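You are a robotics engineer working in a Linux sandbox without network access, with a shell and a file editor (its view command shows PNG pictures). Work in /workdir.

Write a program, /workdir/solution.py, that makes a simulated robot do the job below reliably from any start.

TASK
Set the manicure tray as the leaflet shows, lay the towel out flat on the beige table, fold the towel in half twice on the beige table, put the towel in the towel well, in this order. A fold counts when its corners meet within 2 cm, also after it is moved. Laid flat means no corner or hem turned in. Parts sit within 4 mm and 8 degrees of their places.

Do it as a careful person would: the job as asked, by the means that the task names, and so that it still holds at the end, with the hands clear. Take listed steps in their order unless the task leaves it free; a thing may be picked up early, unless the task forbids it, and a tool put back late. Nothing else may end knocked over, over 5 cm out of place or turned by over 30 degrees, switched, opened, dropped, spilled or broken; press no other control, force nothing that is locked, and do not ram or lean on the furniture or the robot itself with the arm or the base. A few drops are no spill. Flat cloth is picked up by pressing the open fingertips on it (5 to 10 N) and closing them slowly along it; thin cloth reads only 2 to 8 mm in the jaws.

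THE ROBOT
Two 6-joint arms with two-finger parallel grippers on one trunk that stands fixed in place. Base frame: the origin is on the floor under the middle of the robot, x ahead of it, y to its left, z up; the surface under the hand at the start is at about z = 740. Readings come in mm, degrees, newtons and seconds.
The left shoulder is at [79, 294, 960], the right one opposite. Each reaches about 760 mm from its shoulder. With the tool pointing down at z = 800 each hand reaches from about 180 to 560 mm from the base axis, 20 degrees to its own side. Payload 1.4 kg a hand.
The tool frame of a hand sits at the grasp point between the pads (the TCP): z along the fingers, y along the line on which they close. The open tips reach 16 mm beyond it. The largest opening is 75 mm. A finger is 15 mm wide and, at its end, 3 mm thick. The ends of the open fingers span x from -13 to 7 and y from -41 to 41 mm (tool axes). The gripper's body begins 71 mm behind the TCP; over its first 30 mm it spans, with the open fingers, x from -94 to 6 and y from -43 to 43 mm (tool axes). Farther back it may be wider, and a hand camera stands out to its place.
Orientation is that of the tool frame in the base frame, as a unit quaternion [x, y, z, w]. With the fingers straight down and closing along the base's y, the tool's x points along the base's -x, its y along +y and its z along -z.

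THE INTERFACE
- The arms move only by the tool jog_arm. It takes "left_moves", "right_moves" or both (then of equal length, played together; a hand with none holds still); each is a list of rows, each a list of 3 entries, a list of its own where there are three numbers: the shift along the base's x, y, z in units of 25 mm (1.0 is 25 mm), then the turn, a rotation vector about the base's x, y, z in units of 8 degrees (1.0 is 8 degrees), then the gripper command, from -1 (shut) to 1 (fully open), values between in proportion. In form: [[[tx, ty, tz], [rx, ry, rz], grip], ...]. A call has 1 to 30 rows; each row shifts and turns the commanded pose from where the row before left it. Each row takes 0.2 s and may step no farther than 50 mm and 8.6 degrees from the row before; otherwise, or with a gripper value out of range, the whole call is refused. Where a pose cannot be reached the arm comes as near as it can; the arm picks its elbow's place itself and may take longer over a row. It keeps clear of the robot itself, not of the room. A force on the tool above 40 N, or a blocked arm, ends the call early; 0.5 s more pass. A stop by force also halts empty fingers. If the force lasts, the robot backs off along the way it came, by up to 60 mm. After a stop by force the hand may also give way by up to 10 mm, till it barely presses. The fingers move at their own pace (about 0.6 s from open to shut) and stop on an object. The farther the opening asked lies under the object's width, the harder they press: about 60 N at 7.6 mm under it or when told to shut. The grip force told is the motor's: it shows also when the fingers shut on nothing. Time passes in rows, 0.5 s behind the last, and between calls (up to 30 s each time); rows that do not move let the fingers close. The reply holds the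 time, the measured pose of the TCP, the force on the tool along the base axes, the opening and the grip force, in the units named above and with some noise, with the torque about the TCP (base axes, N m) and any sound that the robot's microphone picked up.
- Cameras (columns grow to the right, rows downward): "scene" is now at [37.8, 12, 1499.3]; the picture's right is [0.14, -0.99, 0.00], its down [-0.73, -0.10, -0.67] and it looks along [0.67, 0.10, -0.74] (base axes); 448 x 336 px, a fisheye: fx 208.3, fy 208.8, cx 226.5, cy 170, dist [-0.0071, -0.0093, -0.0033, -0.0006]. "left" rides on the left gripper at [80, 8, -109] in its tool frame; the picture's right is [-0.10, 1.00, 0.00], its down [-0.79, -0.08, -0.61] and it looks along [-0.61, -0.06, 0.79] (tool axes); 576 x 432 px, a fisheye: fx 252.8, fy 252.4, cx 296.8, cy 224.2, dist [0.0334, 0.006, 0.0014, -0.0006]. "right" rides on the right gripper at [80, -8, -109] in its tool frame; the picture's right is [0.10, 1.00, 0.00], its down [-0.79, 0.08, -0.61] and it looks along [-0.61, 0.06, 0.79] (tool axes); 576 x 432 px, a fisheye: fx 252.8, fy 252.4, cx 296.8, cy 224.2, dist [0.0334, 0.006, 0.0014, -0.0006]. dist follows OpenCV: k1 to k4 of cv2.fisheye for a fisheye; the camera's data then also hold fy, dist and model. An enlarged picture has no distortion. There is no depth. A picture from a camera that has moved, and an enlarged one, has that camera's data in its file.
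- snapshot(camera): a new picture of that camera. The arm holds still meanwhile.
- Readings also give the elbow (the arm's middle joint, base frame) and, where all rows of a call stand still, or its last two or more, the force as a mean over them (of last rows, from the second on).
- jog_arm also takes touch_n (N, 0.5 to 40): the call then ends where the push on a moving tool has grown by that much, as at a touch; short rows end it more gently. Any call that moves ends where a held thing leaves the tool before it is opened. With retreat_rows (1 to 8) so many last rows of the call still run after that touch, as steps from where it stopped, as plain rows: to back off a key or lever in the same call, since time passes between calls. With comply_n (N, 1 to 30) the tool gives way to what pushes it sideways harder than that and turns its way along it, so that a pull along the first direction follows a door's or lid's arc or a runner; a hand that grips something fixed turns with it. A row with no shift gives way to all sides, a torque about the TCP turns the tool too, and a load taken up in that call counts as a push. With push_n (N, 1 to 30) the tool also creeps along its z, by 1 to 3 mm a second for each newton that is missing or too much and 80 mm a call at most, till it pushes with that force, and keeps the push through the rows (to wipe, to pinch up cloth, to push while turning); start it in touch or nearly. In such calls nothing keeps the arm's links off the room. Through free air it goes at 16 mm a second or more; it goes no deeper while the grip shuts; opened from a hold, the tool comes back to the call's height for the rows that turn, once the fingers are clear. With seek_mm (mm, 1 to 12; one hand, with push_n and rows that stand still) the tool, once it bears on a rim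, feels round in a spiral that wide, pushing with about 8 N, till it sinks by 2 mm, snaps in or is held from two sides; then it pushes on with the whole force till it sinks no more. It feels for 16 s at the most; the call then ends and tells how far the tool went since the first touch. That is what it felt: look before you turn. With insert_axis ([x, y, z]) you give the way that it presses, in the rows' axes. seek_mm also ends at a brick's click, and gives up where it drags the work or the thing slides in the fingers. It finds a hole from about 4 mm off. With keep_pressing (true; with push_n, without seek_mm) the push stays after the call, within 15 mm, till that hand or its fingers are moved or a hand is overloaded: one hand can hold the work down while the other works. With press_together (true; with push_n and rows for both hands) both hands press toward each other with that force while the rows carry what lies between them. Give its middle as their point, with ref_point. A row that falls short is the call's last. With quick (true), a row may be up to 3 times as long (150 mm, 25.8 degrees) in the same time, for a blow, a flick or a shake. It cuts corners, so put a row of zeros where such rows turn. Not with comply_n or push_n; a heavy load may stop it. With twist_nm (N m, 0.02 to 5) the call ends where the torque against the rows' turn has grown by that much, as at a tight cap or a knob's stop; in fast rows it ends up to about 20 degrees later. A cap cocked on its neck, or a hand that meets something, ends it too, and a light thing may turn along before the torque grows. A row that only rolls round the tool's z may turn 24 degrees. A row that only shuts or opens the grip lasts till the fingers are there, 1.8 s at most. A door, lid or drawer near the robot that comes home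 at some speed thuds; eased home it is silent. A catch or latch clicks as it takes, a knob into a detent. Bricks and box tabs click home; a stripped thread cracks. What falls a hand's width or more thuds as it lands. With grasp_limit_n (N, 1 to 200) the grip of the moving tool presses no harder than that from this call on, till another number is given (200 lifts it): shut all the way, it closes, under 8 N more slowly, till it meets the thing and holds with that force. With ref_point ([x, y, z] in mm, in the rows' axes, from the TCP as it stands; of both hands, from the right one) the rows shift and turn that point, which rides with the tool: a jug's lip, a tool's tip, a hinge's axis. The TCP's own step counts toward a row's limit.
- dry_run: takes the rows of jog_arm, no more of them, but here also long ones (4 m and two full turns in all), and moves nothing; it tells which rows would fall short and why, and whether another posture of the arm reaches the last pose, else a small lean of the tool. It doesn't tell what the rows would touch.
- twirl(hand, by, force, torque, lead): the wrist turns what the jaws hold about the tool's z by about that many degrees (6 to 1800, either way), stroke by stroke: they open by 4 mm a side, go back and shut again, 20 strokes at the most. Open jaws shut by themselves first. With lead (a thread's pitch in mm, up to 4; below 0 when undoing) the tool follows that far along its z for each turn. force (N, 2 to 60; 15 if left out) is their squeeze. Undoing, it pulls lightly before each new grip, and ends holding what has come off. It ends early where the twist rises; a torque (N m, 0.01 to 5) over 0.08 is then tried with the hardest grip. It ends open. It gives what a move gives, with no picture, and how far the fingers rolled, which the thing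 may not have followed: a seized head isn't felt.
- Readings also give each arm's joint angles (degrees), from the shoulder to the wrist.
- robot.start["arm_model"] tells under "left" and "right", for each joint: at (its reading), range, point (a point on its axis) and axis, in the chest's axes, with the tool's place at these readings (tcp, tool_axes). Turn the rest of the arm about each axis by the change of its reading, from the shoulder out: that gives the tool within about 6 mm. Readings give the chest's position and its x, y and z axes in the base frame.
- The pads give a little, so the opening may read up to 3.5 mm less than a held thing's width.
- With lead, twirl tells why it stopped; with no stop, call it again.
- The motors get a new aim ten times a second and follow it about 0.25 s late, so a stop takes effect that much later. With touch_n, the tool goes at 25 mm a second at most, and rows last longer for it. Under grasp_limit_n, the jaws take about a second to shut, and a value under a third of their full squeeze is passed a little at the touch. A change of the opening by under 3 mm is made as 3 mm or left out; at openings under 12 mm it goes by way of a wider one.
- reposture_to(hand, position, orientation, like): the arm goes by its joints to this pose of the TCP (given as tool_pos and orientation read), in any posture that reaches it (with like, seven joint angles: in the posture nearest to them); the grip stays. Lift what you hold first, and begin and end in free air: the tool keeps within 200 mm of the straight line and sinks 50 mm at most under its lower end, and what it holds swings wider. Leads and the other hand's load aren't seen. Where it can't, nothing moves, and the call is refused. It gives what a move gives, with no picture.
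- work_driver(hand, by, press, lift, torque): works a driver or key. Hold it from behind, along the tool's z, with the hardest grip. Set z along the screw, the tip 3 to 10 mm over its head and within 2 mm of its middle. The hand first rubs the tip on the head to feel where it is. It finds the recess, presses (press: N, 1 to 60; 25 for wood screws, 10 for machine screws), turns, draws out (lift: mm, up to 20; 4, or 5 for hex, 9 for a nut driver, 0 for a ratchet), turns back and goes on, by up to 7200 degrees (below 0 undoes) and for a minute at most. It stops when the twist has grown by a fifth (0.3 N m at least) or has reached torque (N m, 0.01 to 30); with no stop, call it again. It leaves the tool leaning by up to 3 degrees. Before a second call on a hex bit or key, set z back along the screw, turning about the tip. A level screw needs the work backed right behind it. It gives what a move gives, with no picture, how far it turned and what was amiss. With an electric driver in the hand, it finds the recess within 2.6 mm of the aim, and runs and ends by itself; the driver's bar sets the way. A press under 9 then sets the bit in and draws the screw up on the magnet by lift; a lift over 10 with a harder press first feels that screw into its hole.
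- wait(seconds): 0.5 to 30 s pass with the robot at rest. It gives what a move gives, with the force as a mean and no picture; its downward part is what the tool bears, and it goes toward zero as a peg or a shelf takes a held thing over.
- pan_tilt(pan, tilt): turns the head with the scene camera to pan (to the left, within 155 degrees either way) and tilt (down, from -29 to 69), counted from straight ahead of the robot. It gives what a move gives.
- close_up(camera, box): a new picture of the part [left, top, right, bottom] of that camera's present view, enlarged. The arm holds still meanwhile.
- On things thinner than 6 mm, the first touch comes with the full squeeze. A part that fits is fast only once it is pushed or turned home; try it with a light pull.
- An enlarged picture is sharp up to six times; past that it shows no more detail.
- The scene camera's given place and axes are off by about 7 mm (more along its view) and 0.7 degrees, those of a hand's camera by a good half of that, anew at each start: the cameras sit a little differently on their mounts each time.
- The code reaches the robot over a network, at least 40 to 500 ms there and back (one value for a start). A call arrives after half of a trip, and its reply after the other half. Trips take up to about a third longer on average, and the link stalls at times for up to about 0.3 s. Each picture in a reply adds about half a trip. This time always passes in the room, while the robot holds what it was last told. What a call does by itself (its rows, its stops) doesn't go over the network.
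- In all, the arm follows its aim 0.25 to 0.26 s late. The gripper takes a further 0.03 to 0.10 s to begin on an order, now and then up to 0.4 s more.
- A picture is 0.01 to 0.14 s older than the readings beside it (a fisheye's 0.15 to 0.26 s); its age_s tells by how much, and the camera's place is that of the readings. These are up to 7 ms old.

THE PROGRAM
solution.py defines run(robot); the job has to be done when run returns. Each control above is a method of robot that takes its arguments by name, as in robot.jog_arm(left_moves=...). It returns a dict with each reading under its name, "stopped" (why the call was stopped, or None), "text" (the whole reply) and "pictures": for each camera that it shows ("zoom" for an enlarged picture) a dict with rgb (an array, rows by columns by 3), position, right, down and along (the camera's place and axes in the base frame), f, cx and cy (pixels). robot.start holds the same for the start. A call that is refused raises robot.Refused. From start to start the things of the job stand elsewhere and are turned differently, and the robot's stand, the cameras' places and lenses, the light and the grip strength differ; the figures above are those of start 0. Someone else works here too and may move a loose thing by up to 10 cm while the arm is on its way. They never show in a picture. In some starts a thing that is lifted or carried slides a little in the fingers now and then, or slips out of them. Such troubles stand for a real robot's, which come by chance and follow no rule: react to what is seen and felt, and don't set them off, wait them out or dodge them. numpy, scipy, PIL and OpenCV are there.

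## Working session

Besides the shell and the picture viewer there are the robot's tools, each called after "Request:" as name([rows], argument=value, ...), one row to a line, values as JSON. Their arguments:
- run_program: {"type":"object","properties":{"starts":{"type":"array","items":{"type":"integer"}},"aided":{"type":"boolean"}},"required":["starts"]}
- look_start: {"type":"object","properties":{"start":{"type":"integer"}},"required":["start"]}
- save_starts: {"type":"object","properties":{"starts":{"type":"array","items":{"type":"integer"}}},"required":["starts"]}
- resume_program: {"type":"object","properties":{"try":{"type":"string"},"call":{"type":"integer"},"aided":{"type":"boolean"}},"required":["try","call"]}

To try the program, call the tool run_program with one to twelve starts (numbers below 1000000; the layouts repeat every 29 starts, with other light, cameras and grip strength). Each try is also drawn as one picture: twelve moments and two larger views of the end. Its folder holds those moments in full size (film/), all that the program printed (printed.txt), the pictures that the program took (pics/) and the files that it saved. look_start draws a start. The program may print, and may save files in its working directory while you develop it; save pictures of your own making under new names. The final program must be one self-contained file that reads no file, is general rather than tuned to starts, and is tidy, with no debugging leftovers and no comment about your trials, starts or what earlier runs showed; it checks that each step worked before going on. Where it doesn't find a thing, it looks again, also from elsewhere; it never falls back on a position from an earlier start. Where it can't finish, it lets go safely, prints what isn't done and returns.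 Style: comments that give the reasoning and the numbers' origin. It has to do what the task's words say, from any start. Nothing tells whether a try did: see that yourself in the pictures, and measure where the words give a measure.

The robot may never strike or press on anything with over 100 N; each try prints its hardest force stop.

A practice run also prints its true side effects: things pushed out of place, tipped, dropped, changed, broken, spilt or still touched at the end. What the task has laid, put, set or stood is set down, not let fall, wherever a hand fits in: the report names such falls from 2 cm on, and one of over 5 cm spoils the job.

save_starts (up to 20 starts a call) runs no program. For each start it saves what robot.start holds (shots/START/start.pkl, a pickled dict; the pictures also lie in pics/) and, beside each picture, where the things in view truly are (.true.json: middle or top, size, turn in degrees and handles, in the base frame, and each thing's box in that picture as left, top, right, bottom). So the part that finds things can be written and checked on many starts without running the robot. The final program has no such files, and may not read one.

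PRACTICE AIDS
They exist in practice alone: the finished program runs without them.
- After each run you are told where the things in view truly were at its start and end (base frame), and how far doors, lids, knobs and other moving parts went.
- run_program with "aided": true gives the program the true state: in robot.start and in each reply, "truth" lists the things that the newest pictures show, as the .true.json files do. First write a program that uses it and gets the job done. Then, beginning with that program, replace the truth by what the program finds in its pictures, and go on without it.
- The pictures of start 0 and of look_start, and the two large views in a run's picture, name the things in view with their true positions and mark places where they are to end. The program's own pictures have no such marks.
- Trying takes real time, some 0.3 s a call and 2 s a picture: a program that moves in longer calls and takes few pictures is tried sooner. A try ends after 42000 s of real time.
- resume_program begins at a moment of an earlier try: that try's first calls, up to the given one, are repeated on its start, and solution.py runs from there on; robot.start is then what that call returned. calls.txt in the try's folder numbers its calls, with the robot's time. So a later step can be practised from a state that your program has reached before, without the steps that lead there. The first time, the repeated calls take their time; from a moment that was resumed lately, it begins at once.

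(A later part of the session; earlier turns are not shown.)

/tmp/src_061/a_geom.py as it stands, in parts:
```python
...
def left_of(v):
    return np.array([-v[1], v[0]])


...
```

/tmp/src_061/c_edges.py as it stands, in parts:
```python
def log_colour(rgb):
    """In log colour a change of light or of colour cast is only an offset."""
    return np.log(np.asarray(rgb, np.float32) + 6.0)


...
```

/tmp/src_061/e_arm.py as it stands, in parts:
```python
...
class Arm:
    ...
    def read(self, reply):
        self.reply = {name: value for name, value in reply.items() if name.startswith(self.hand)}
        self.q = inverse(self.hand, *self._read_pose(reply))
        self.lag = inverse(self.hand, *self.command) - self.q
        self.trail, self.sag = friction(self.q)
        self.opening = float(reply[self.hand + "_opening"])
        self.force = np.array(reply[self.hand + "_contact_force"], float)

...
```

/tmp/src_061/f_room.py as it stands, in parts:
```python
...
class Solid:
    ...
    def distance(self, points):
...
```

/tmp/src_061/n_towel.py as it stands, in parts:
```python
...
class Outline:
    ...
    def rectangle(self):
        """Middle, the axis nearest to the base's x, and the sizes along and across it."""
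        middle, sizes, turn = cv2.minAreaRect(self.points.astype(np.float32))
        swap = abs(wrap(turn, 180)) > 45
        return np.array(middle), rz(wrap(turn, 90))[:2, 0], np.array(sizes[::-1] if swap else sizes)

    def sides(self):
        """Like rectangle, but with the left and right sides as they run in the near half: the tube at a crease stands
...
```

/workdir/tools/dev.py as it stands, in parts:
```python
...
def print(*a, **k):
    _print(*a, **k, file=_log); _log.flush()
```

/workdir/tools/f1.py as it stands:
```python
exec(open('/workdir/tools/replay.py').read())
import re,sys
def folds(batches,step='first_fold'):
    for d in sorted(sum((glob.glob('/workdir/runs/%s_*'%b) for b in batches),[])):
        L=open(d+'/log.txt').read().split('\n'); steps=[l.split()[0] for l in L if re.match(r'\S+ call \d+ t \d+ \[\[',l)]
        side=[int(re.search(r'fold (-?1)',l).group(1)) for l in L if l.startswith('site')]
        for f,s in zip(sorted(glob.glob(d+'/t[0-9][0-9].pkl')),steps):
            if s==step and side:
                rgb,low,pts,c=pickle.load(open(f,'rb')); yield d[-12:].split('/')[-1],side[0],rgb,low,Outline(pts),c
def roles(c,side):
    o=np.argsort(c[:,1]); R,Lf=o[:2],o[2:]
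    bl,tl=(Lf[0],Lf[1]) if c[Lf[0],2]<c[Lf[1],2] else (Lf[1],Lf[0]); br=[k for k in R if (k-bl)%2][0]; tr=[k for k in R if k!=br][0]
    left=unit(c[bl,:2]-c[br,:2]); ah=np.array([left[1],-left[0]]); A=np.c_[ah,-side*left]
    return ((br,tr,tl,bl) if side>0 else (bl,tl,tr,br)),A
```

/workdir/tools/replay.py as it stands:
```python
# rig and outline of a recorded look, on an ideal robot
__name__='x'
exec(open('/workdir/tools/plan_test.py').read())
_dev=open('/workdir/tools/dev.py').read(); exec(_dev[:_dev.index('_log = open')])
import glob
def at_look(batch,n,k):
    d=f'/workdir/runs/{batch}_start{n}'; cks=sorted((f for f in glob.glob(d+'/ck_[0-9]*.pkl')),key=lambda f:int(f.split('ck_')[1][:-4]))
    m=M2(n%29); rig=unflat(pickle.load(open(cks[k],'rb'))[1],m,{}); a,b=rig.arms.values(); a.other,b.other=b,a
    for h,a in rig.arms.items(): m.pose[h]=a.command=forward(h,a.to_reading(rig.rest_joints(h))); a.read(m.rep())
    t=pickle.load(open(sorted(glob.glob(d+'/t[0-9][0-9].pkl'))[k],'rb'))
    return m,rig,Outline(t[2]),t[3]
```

```bash
cd /workdir; tail -2 runs/066_start1/log.txt; ls runs/066_start1/film | head -20
```

```text
at let [[37.4, 266.0], [40.0, 8.7], [8.5, -4.1], [-2.1, 253.4]] [769.0, 764.0, 743.0, 743.0] [('l', [39.6, 247.2], [0.5, -1.6, -3.8]), ('r', [39.0, 17.4], [-3.9, -5.6, 0.5])]
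after [[16.2, 262.8], [4.2, 15.0], [7.5, -4.1], [-2.1, 253.4]] [754.0, 750.0, 743.0, 743.0] []
00_229s.png
01_229s.png
02_230s.png
03_230s.png
04_230s.png
05_242s.png
06_242s.png
07_245s.png
08_245s.png
09_245s.png
10_245s.png
11_245s.png
```

```bash
cd /workdir && ls runs/060_start118 runs/060_start119 | grep -c solution; f=$(ls runs/060_*/solution.py | head -1); grep -n "def first_fold" -A42 $f | cut -c1-200 | tail -32; grep -n "def first_fold" -A24 /tmp/src_059/o_fold.py | tail -10
```

```text
2
2840-        across = unit(side[:60].mean(0) - side[-60:].mean(0))
2841-        if not corner.crisp or np.ptp(side @ left_of(across)) > 9 or across @ site.left < 0.95:
2842-            towel.lay_down(hem, HANG)
2843-            raise Trouble("the free hem has not come down flat")
2844-        # In the second fold the inner layer needs 20 mm less cloth, so it is laid toward the side that stays.
2845-        origin = side.mean(0) + ((corner.xy - side.mean(0)) @ across - 2 - self.side * INNER_SHIFT - 4) * across
2846-        landed = Site(origin, -left_of(across))
2847-        towel.carry_hem(hem, [(166, 130), (104, 86), (DEPTH - 2, DROP)], 10, 1, site=landed)
2848-        self.hands.settle()
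2849-        self.hands.let_go({arm: -landed.ahead for arm in hem.holds})
2850-
2851-    def second_fold(self, outline):
2852-        """Takes both layers at a side edge, near their corners, and lays them over on the other edge."""
2853-        middle, ahead, (length, width) = outline.sides()
2854-        hold = self.edge_hold(self.side, middle, ahead, length, width)
2855-        outward, reach = -hold[1], width / 2 - EDGE_DEPTH
2856-        near = hold[0] - reach * outward
2857-        self.hands.take(self.arm, *hold, check=self.towel.still_there)
2858-        short = 13 - 7 * self.side
2859-        # Up and down at about 45 degrees the flap hangs slack and pulls at nothing.
2860-        way = [(0.8 * reach, 0, 30), (0, 0, reach + 14), (short - 6 - 0.55 * reach, 0, 0.45 * reach + 30), (short - reach, 0, 44)]
2861-        self.hands.carry({self.arm: [at(near + s * outward + k * ahead, TABLE_Z + z) for s, k, z in way]}, 10, {self.arm: -outward}, 2)
2862-        self.hands.settle()
2863-        self.hands.let_go({self.arm: -outward})
2864-
2865-    def put_in_well(self, outline):
2866-        """Carries the towel by its four hems, which keeps them in place, and draws it in over a rim so that it trails."""
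2867-        arm, hands, floor = self.arm, self.hands, TABLE_Z + TRAY_FLOOR
2868-        middle, ahead, (length, _) = outline.rectangle()
2869-        hold, hang, lengthwise = length / 2 - 58, length - 58, left_of(self.to_holes)
2870-        pinch = hands.take(arm, middle - hold * ahead, ahead, 73.0, 4.7, 10, check=self.towel.still_there)
2871-        over = middle + (0.6 * hang - hold) * ahead
72-        # In the second fold the inner layer needs 20 mm less cloth, so it is laid toward the side that stays.
73-        origin = side.mean(0) + ((corner.xy - side.mean(0)) @ across - 2 - self.side * INNER_SHIFT - 4) * across
74-        landed = Site(origin, -left_of(across))
75-        towel.carry_hem(hem, [(166, 130), (104, 86), (DEPTH - 6, DROP)], 10, 1, site=landed)
76-        self.hands.settle()
77-        self.hands.let_go({arm: -landed.ahead for arm in hem.holds})
78-
79-    def second_fold(self, outline):
80-        """Takes both layers at a side edge, near their corners, and lays them over on the other edge."""
81-        middle, ahead, (length, width) = outline.sides()
```

```bash
cd /workdir && grep -n "^INNER_SHIFT" runs/060_start118/solution.py /tmp/src_059/o_fold.py; python tools/gaps.py 059 | cut -c1-170
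```

```text
runs/060_start118/solution.py:2778:INNER_SHIFT, EDGE_DEPTH = 7.0, 44.0
/tmp/src_059/o_fold.py:6:INNER_SHIFT, EDGE_DEPTH = 10.0, 44.0
88 +1 F1 173x273 Ts[7,6] Tm[-5,14] | F2 183x142 Ts[3,8] Tm[4,13] Bm[6,-1] z23 =13 | W 142x170 Ts[2,12] Tm[0,14] Bm[-3,-2] z20 =16
93 -1 F1 178x287 Ts[9,17] Tm[-14,27]
95 -1 F1 178x274 Ts[-1,7] Tm[-13,14] | F2 187x137 Ts[-4,7] Tm[1,4] Bm[19,-2] z21 =24 | W 139x170 Ts[-2,10] Tm[-1,6] Bm[15,0] z18 =20
97 -1 F1 174x277 Ts[5,12] Tm[-7,17] | F2 177x136 Ts[2,12] Tm[-3,2] Bm[7,-1] z22 =13 | W 141x178 Ts[4,16] Tm[-11,3] Bm[-1,-4] z21 =20
100 -1 F1 175x274 Ts[-3,10] Tm[-9,14] | F2 181x145 Ts[-4,10] Tm[1,9] Bm[9,-3] z24 =18 | W 183x140 Ts[2,14] Tm[3,11] Bm[8,-3] z22 =17
102 -1 F1 175x274 Ts[-3,10] Tm[-9,20]
104 -1 F1 177x275 Ts[-5,8] Tm[-14,18] | F2 191x138 Ts[-7,9] Tm[4,3] Bm[22,-5] z21 =31 | W 139x177 Ts[-3,10] Tm[4,1] Bm[22,-6] z20 =29
105 -1 F1 162x278 Ts[-20,10] Tm[-26,16] | F2 173x151 Ts[-19,8] Tm[-21,8] Bm[-13,-20] z59 =29 | W 144x161 Ts[6,28] Tm[-6,24] Bm[0,-4] z66 =32
107 +1 F1 173x272 Ts[0,10] Tm[-4,14] | F2 179x139 Ts[-2,10] Tm[-8,8] Bm[2,-1] z23 =13 | W 139x173 Ts[2,13] Tm[-4,8] Bm[-4,-5] z23 =18
109 -1 F1 176x283 Ts[5,17] Tm[-12,23] | F2 186x138 Ts[2,18] Tm[5,12] Bm[24,8] z23 =25 | W 137x171 Ts[4,16] Tm[6,11] Bm[24,9] z22 =25
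110 +1 F1 176x274 Ts[5,15] Tm[-6,22] | F2 177x147 Ts[4,15] Tm[0,5] Bm[-3,-11] z21 =26 | W 149x173 Ts[8,19] Tm[7,8] Bm[-2,-18] z20 =37
111 +1 F1 176x270 Ts[-3,10] Tm[-10,12] | F2 190x137 Ts[-5,10] Tm[3,13] Bm[11,2] z20 =17 | W 139x171 Ts[-1,13] Tm[-1,12] Bm[2,-1] z18 =14
```

```bash
cd /workdir && for b in 059_start88 060_start118 061_start1; do grep -n "short = [0-9]\|way = \[(0.8" runs/$b/solution.py | cut -c1-170; done
```

```text
2851:        short = 16 - 7 * self.side
2853:        way = [(0.8 * reach, 0, 30), (0, 0, reach + 14), (short - 6 - 0.55 * reach, 0, 0.45 * reach + 30), (short - reach, 0, 44)]
2858:        short = 13 - 7 * self.side
2860:        way = [(0.8 * reach, 0, 30), (0, 0, reach + 14), (short - 6 - 0.55 * reach, 0, 0.45 * reach + 30), (short - reach, 0, 44)]
2861:        short = 11.5 - 3.5 * self.side
2863:        way = [(0.8 * reach, 0, 30), (0, 0, reach + 14), (short - 6 - 0.55 * reach, 0, 0.45 * reach + 30), (short - reach, 0, 44)]
```

```bash
cd /workdir && cat > /tmp/t33.py <<'E'
exec(open('/workdir/tools/f1.py').read())
F1={n:(o,c) for n,s,r,l,o,c in folds(['059','060','061'])}
rows=[]
for name,side,rgb,low,o,c in folds(['059','060','061'],'second_fold'):
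    o1,c1=F1[name]; (bs,ts,tm,bm),A=roles(c1,side); m1,ah1,(L1,W1)=o1.sides(); out=-side*left_of(ah1); S0=m1@out+W1/2
    m,ah,(L,W)=o.rectangle(); out2=-side*left_of(ah); u,v=((o.points-m)@np.c_[ah,out2]).T; u=u+L/2
    us=np.arange(16,50,1.0); edge=np.array([v[(np.abs(u-x)<1.5)].max() for x in us]); ds=np.arange(-3,40,0.5)
    P=m+(us-L/2)[:,None,None]*ah+(edge[:,None]-ds)[...,None]*out2
    light=cv2.remap(log_colour(rgb).mean(-1).astype(np.float32),((P-low)/.7).astype(np.float32),None,cv2.INTER_LINEAR).mean(0)
    g=ndimage.gaussian_filter1d(light,2,order=1)*2; ok=ds>3.5; k=np.argmax(np.where(ok,g,-9))
    E=(m+(25-L/2)*ah+edge[:15].mean()*out2)@out-S0
    rel=(c-c[bs])[:,:2]@A; hi=max(rel[ts,1],rel[tm,1],rel[bm,1])
    print(name[1:3],name[9:].ljust(3),'%+d'%side,'W1 %.0f'%W1,'strip %.1f g %.3f'%(ds[k],g[k]),'true %.0f'%(hi-rel[bm,1]),'| E %.1f'%E,'true hi-Ts %.0f'%(hi-rel[ts,1]),'hi %.0f'%hi,'| L %.0f along Bm %.0f'%(L,rel[bm,0]),'gap %.0f'%spatial.distance.pdist(c[:,:2]).max())
E
python /tmp/t33.py
```

```text
59 100 -1 W1 271 strip 12.0 g 0.069 true 13 | E -5.3 true hi-Ts 0 hi 10 | L 181 along Bm 9 gap 18
59 104 -1 W1 272 strip 7.5 g 0.036 true 13 | E -8.4 true hi-Ts 0 hi 9 | L 191 along Bm 22 gap 32
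59 105 -1 W1 270 strip 19.5 g 0.040 true 28 | E -1.0 true hi-Ts 0 hi 8 | L 173 along Bm -13 gap 29
59 107 +1 W1 267 strip 13.5 g 0.094 true 11 | E -6.1 true hi-Ts 0 hi 10 | L 179 along Bm 2 gap 13
59 109 -1 W1 276 strip 14.0 g 0.006 true 9 | E -6.1 true hi-Ts 0 hi 18 | L 186 along Bm 23 gap 25
59 110 +1 W1 272 strip 27.5 g 0.110 true 26 | E -5.9 true hi-Ts 0 hi 15 | L 177 along Bm -3 gap 27
59 111 +1 W1 265 strip 11.5 g 0.086 true 11 | E -5.3 true hi-Ts 4 hi 13 | L 190 along Bm 11 gap 18
59 88  +1 W1 267 strip 16.5 g 0.121 true 13 | E -3.3 true hi-Ts 5 hi 13 | L 183 along Bm 6 gap 14
59 95  -1 W1 271 strip 6.0 g 0.042 true 9 | E -5.9 true hi-Ts 0 hi 7 | L 187 along Bm 19 gap 24
59 97  -1 W1 273 strip 6.5 g 0.133 true 13 | E -6.0 true hi-Ts 0 hi 12 | L 177 along Bm 7 gap 14
60 118 -1 W1 270 strip 15.0 g 0.066 true 18 | E 2.1 true hi-Ts 0 hi 9 | L 185 along Bm 15 gap 21
60 119 -1 W1 270 strip 14.0 g 0.130 true 16 | E -6.6 true hi-Ts 0 hi 8 | L 180 along Bm 1 gap 16
60 121 -1 W1 266 strip 16.5 g 0.158 true 19 | E 1.3 true hi-Ts 2 hi 4 | L 183 along Bm -2 gap 19
60 123 -1 W1 275 strip 4.0 g 0.008 true 8 | E -6.1 true hi-Ts 0 hi 10 | L 180 along Bm 1 gap 12
60 125 -1 W1 269 strip 14.0 g 0.128 true 16 | E -4.0 true hi-Ts 0 hi 8 | L 176 along Bm -1 gap 16
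60 127 -1 W1 272 strip 7.0 g 0.042 true 10 | E -2.3 true hi-Ts 0 hi 11 | L 179 along Bm 9 gap 12
60 128 -1 W1 267 strip 17.0 g 0.105 true 20 | E 7.4 true hi-Ts 13 hi 14 | L 182 along Bm -2 gap 20
60 130 -1 W1 272 strip 11.0 g 0.068 true 12 | E -5.7 true hi-Ts 0 hi 9 | L 181 along Bm 7 gap 14
60 137 +1 W1 261 strip 19.0 g 0.240 true 15 | E 7.6 true hi-Ts 22 hi 20 | L 182 along Bm -1 gap 22
60 141 -1 W1 275 strip 6.0 g 0.034 true 12 | E -5.7 true hi-Ts 0 hi 13 | L 185 along Bm 16 gap 18
60 143 -1 W1 269 strip 11.5 g 0.056 true 15 | E -5.7 true hi-Ts 0 hi 5 | L 178 along Bm -1 gap 15
61 0   -1 W1 269 strip 9.5 g 0.044 true 11 | E 8.7 true hi-Ts 14 hi 20 | L 180 along Bm 2 gap 21
61 1   -1 W1 272 strip 4.0 g 0.027 true 12 | E -6.1 true hi-Ts 0 hi 13 | L 185 along Bm 16 gap 16
61 12  -1 W1 268 strip 14.5 g 0.053 true 15 | E 4.1 true hi-Ts 4 hi 9 | L 186 along Bm 6 gap 17
61 16  -1 W1 275 strip 6.0 g 0.053 true 11 | E -0.7 true hi-Ts 3 hi 17 | L 188 along Bm 22 gap 23
61 19  +1 W1 263 strip 19.0 g 0.197 true 17 | E -2.5 true hi-Ts 12 hi 14 | L 184 along Bm 4 gap 17
61 21  +1 W1 259 strip 21.0 g 0.212 true 18 | E 6.1 true hi-Ts 21 hi 19 | L 191 along Bm 9 gap 22
61 26  +1 W1 260 strip 21.0 g 0.125 true 19 | E -2.2 true hi-Ts 10 hi 7 | L 182 along Bm -1 gap 19
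61 4   -1 W1 270 strip 14.0 g 0.134 true 14 | E 5.0 true hi-Ts 2 hi 7 | L 181 along Bm 2 gap 14
61 5   +1 W1 261 strip 17.5 g 0.135 true 14 | E 3.0 true hi-Ts 14 hi 19 | L 181 along Bm -1 gap 19
```

```bash
cd /workdir && wc -l src/*.py && cat src/o_fold.py
```

```text
   124 src/a_geom.py
    49 src/b_cam.py
    61 src/c_edges.py
   127 src/d_tray.py
   287 src/e_arm.py
   214 src/f_room.py
   269 src/g_rig.py
   218 src/h_part.py
   192 src/i_find.py
   540 src/j_set.py
   266 src/m_cloth.py
   429 src/n_towel.py
   149 src/o_fold.py
    27 src/z_main.py
  2952 total


# Outlines (length and width) between which the corners of a fold can meet within 2 cm. True
# folds measure 172 by 268 and 180 by 140, with the layers' thickness and the tubes at the creases.
FOLDED = {1: ((166, 255), (185, 285)), 2: ((165, 122), (198, 152))}
INNER_TURN, EDGE_DEPTH = 2.7, 44.0


class Folding:
    """Folds the flat towel twice and puts it in the well.

    Each flap is let go a little above the layer under it: there the pinched loop springs
    open freely, while on the cloth it would stay as a wave or drag that layer along."""

    def __init__(self, setting):
        self.setting, self.rig, self.towel = setting, setting.rig, Towel(setting.rig)
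        self.hands, self.arm = self.towel.hands, self.towel.left
        self.folds = 0
        self.tray = self.well = self.to_holes = self.side = self.site = None

    def follow_tray(self):
        """Looks whether the tray is still in its place, and lays the work out anew if it is not."""
        self.rig.rest_both()
        with contextlib.suppress(Trouble):
            self.setting.follow_tray()
        if self.tray is None or np.abs(wrap(self.rig.tray - self.tray)).max() > 8:
            self.tray, self.towel.site = self.rig.tray, self.towel.choose_site()
            self.side, self.site = self.choose_site()
        R, p = tray_pose(self.rig.tray)
        self.well, self.to_holes = (p + R @ at(WELL_CENTRE, 0))[:2], R[:2, 1]

    def edge_hold(self, side, middle, ahead, length, width):
        """Where the second fold takes the left edge (side 1) or the right one: both layers, near its middle."""
        outward = side * left_of(ahead)
        return middle + (70 - length / 2) * ahead + (width / 2 - EDGE_DEPTH) * outward, -outward, EDGE_DEPTH + 14, 2, 10

    def choose_site(self):
        """The side at which the second fold starts, and a site with room for that even if the towel lands 12 mm off."""
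        best = np.inf, 1, self.towel.site
        for cost, site in sites(self.rig, 210):
            for side in (1, -1):
                total = cost + 0.5 * max(290 - site.origin[0], 0)
                for off in (12, 0):
                    ways = total < best[0] and self.hands.pinches(self.arm, *self.edge_hold(side, site.at(100, 130 + side * off), site.ahead, 172, 266))
                    total += 0.12 * ways[0].cost if ways else 50 if off else np.inf
                best = min(best, (total, side, site), key=lambda choice: choice[0])
        return best[1:]

    def is_folded(self, outline, times):
        sizes, (low, high) = outline.rectangle()[2], FOLDED[times]
        return (sizes > low).all() and (sizes < high).all() and outline.area > 0.86 * sizes.prod()

    def beyond_well(self, outline):
        """By how many mm the outline passes the well's rim."""
        return (np.abs((outline.points - self.well) @ np.c_[left_of(self.to_holes), self.to_holes]) - WELL_HALF).max()

    def first_fold(self, hem):
        """Hangs the towel from its near hem, lays its lower half down, and brings the held hem back to the free one."""
        towel, site = self.towel, self.site
        towel.take_hem(hem)
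        towel.carry_hem(hem, [(40, HANG + 45), (-10, HANG + 45)], 24, still=4, site=site)
        # The way goes a little too far at first, so that the free hem is drawn out flat.
        towel.carry_hem(hem, [(0, HANG + 10), (70, HANG - 10), (140, HANG - 55), (225, 122), (205, 132)], 14, 1, site=site)
        # The left upper arm may hide the free hem's left corner, so the hem is followed from the right one.
        outline = towel.see()
        corner = outline.end(-site.ahead - site.left)
        side = outline.stretch(corner.index - 220, corner.index - 15)
        across = unit(side[:60].mean(0) - side[-60:].mean(0))
        if not corner.crisp or np.ptp(side @ left_of(across)) > 9 or across @ site.left < 0.95:
            towel.lay_down(hem, HANG)
            raise Trouble("the free hem has not come down flat")
        # The hands aim 4 mm too far apart, to keep the hem taut, and a pinch takes 2 mm less of the corner than it aims to.
        lower = Site(side.mean(0) + ((corner.xy - side.mean(0)) @ across - 6) * across, -left_of(across))
        # In the second fold the inner layer needs 25 mm less cloth, so its hem is laid 10 mm toward the side that
        # stays. Cloth does not shear, so it is turned about the crease for that; else it would spring round when let go.
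        crease, turn = lower.at(200, TOWEL_SHORT / 2), rz(self.side * INNER_TURN)[:2, :2]
        landed = Site(crease + turn @ (lower.origin - crease), turn @ lower.ahead)
        towel.carry_hem(hem, [(166, 130), (104, 86), (DEPTH - 2, DROP)], 10, 1, site=landed)
        self.hands.settle()
        self.hands.let_go({arm: -landed.ahead for arm in hem.holds})

    def second_fold(self, outline):
        """Takes both layers at a side edge, near their corners, and lays them over on the other edge."""
        middle, ahead, (length, width) = outline.sides()
        hold = self.edge_hold(self.side, middle, ahead, length, width)
        outward, reach = -hold[1], width / 2 - EDGE_DEPTH
        near = hold[0] - reach * outward
        self.hands.take(self.arm, *hold, check=self.towel.still_there)
        short = 11.5 - 3.5 * self.side
        # Up and down at about 45 degrees the flap hangs slack and pulls at nothing.
        way = [(0.8 * reach, 0, 30), (0, 0, reach + 14), (short - 6 - 0.55 * reach, 0, 0.45 * reach + 30), (short - reach, 0, 44)]
        self.hands.carry({self.arm: [at(near + s * outward + k * ahead, TABLE_Z + z) for s, k, z in way]}, 10, {self.arm: -outward}, 2)
        self.hands.settle()
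        self.hands.let_go({self.arm: -outward})

    def put_in_well(self, outline):
        """Carries the towel by its four hems, which keeps them in place, and draws it in over a rim so that it trails."""
        arm, hands, floor = self.arm, self.hands, TABLE_Z + TRAY_FLOOR
        middle, ahead, (length, _) = outline.rectangle()
        hold, hang, lengthwise = length / 2 - 58, length - 58, left_of(self.to_holes)
        pinch = hands.take(arm, middle - hold * ahead, ahead, 73.0, 4.7, 10, check=self.towel.still_there)
        over = middle + (0.6 * hang - hold) * ahead
        hands.carry({arm: [at(middle + (10 - hold) * ahead, TABLE_Z + 50), at(over, TABLE_Z + hang + 15), at(over, 1000)]}, 14, {arm: ahead}, 2)
        for lead in sorted((lengthwise, -lengthwise), key=lambda way: abs(wrap(pinch.closing(-way) - 90 - arm.heading(self.well)))):
            way = [at(self.well + (hold + s) * lead, z) for s, z in
                   ((-200, 1000), (-200, floor + hang + 50), (-130, floor + 125), (-55, floor + 72), (0, floor + 36))]
            try:
                hands.carry({arm: way}, 12, {arm: -lead}, 2, exact=True)
                return hands.let_go({arm: lead})
            except NoWay:
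                continue
        hands.carry({arm: [at(over, TABLE_Z + hang + 50), at(middle - (hold + 20) * ahead, TABLE_Z + 36)]}, 12, {arm: ahead}, 2)
        hands.let_go({arm: -ahead})
        raise Trouble("the hand finds no way into the well")

    def choose(self, outline, done):
        """The next step, and with what."""
        towel = self.towel
        if self.folds and self.is_folded(outline, self.folds) and done[-4:] != [None] * 4:
            return self.second_fold if self.folds == 1 else self.put_in_well, (outline,)
        step, arguments = towel.next_step(outline, done, self.folds > 0)
        self.folds = 0
        if step == towel.lay_flat and towel.is_flat(outline) and towel.plan_hem(*arguments, self.site):
            return self.first_fold, arguments
        return step, arguments

    def finish(self):
        """Looks, and takes the step that what it sees calls for, till the towel is in the well."""
        towel, done = self.towel, []
        for _ in range(45):
            try:
                if done[-1:] == [self.put_in_well]:
                    if self.beyond_well(towel.look(TABLE_Z + 22)) < 12:
                        return
                    raise Trouble("it lies over the well's rim")
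                self.follow_tray()
                step, arguments = self.choose(towel.look(), done)
                towel.last = step.__name__
                step(*arguments)
                done.append(step)
                self.folds += step in (self.first_fold, self.second_fold)
            except Trouble as trouble:
                print("Towel:", trouble)
                done.append(None)
                with contextlib.suppress(Trouble):
                    towel.put_down()
            if self.hands.held:
                raise Trouble("the towel cannot be laid down again")
        raise Trouble("the towel would not lie flat and fold")
```

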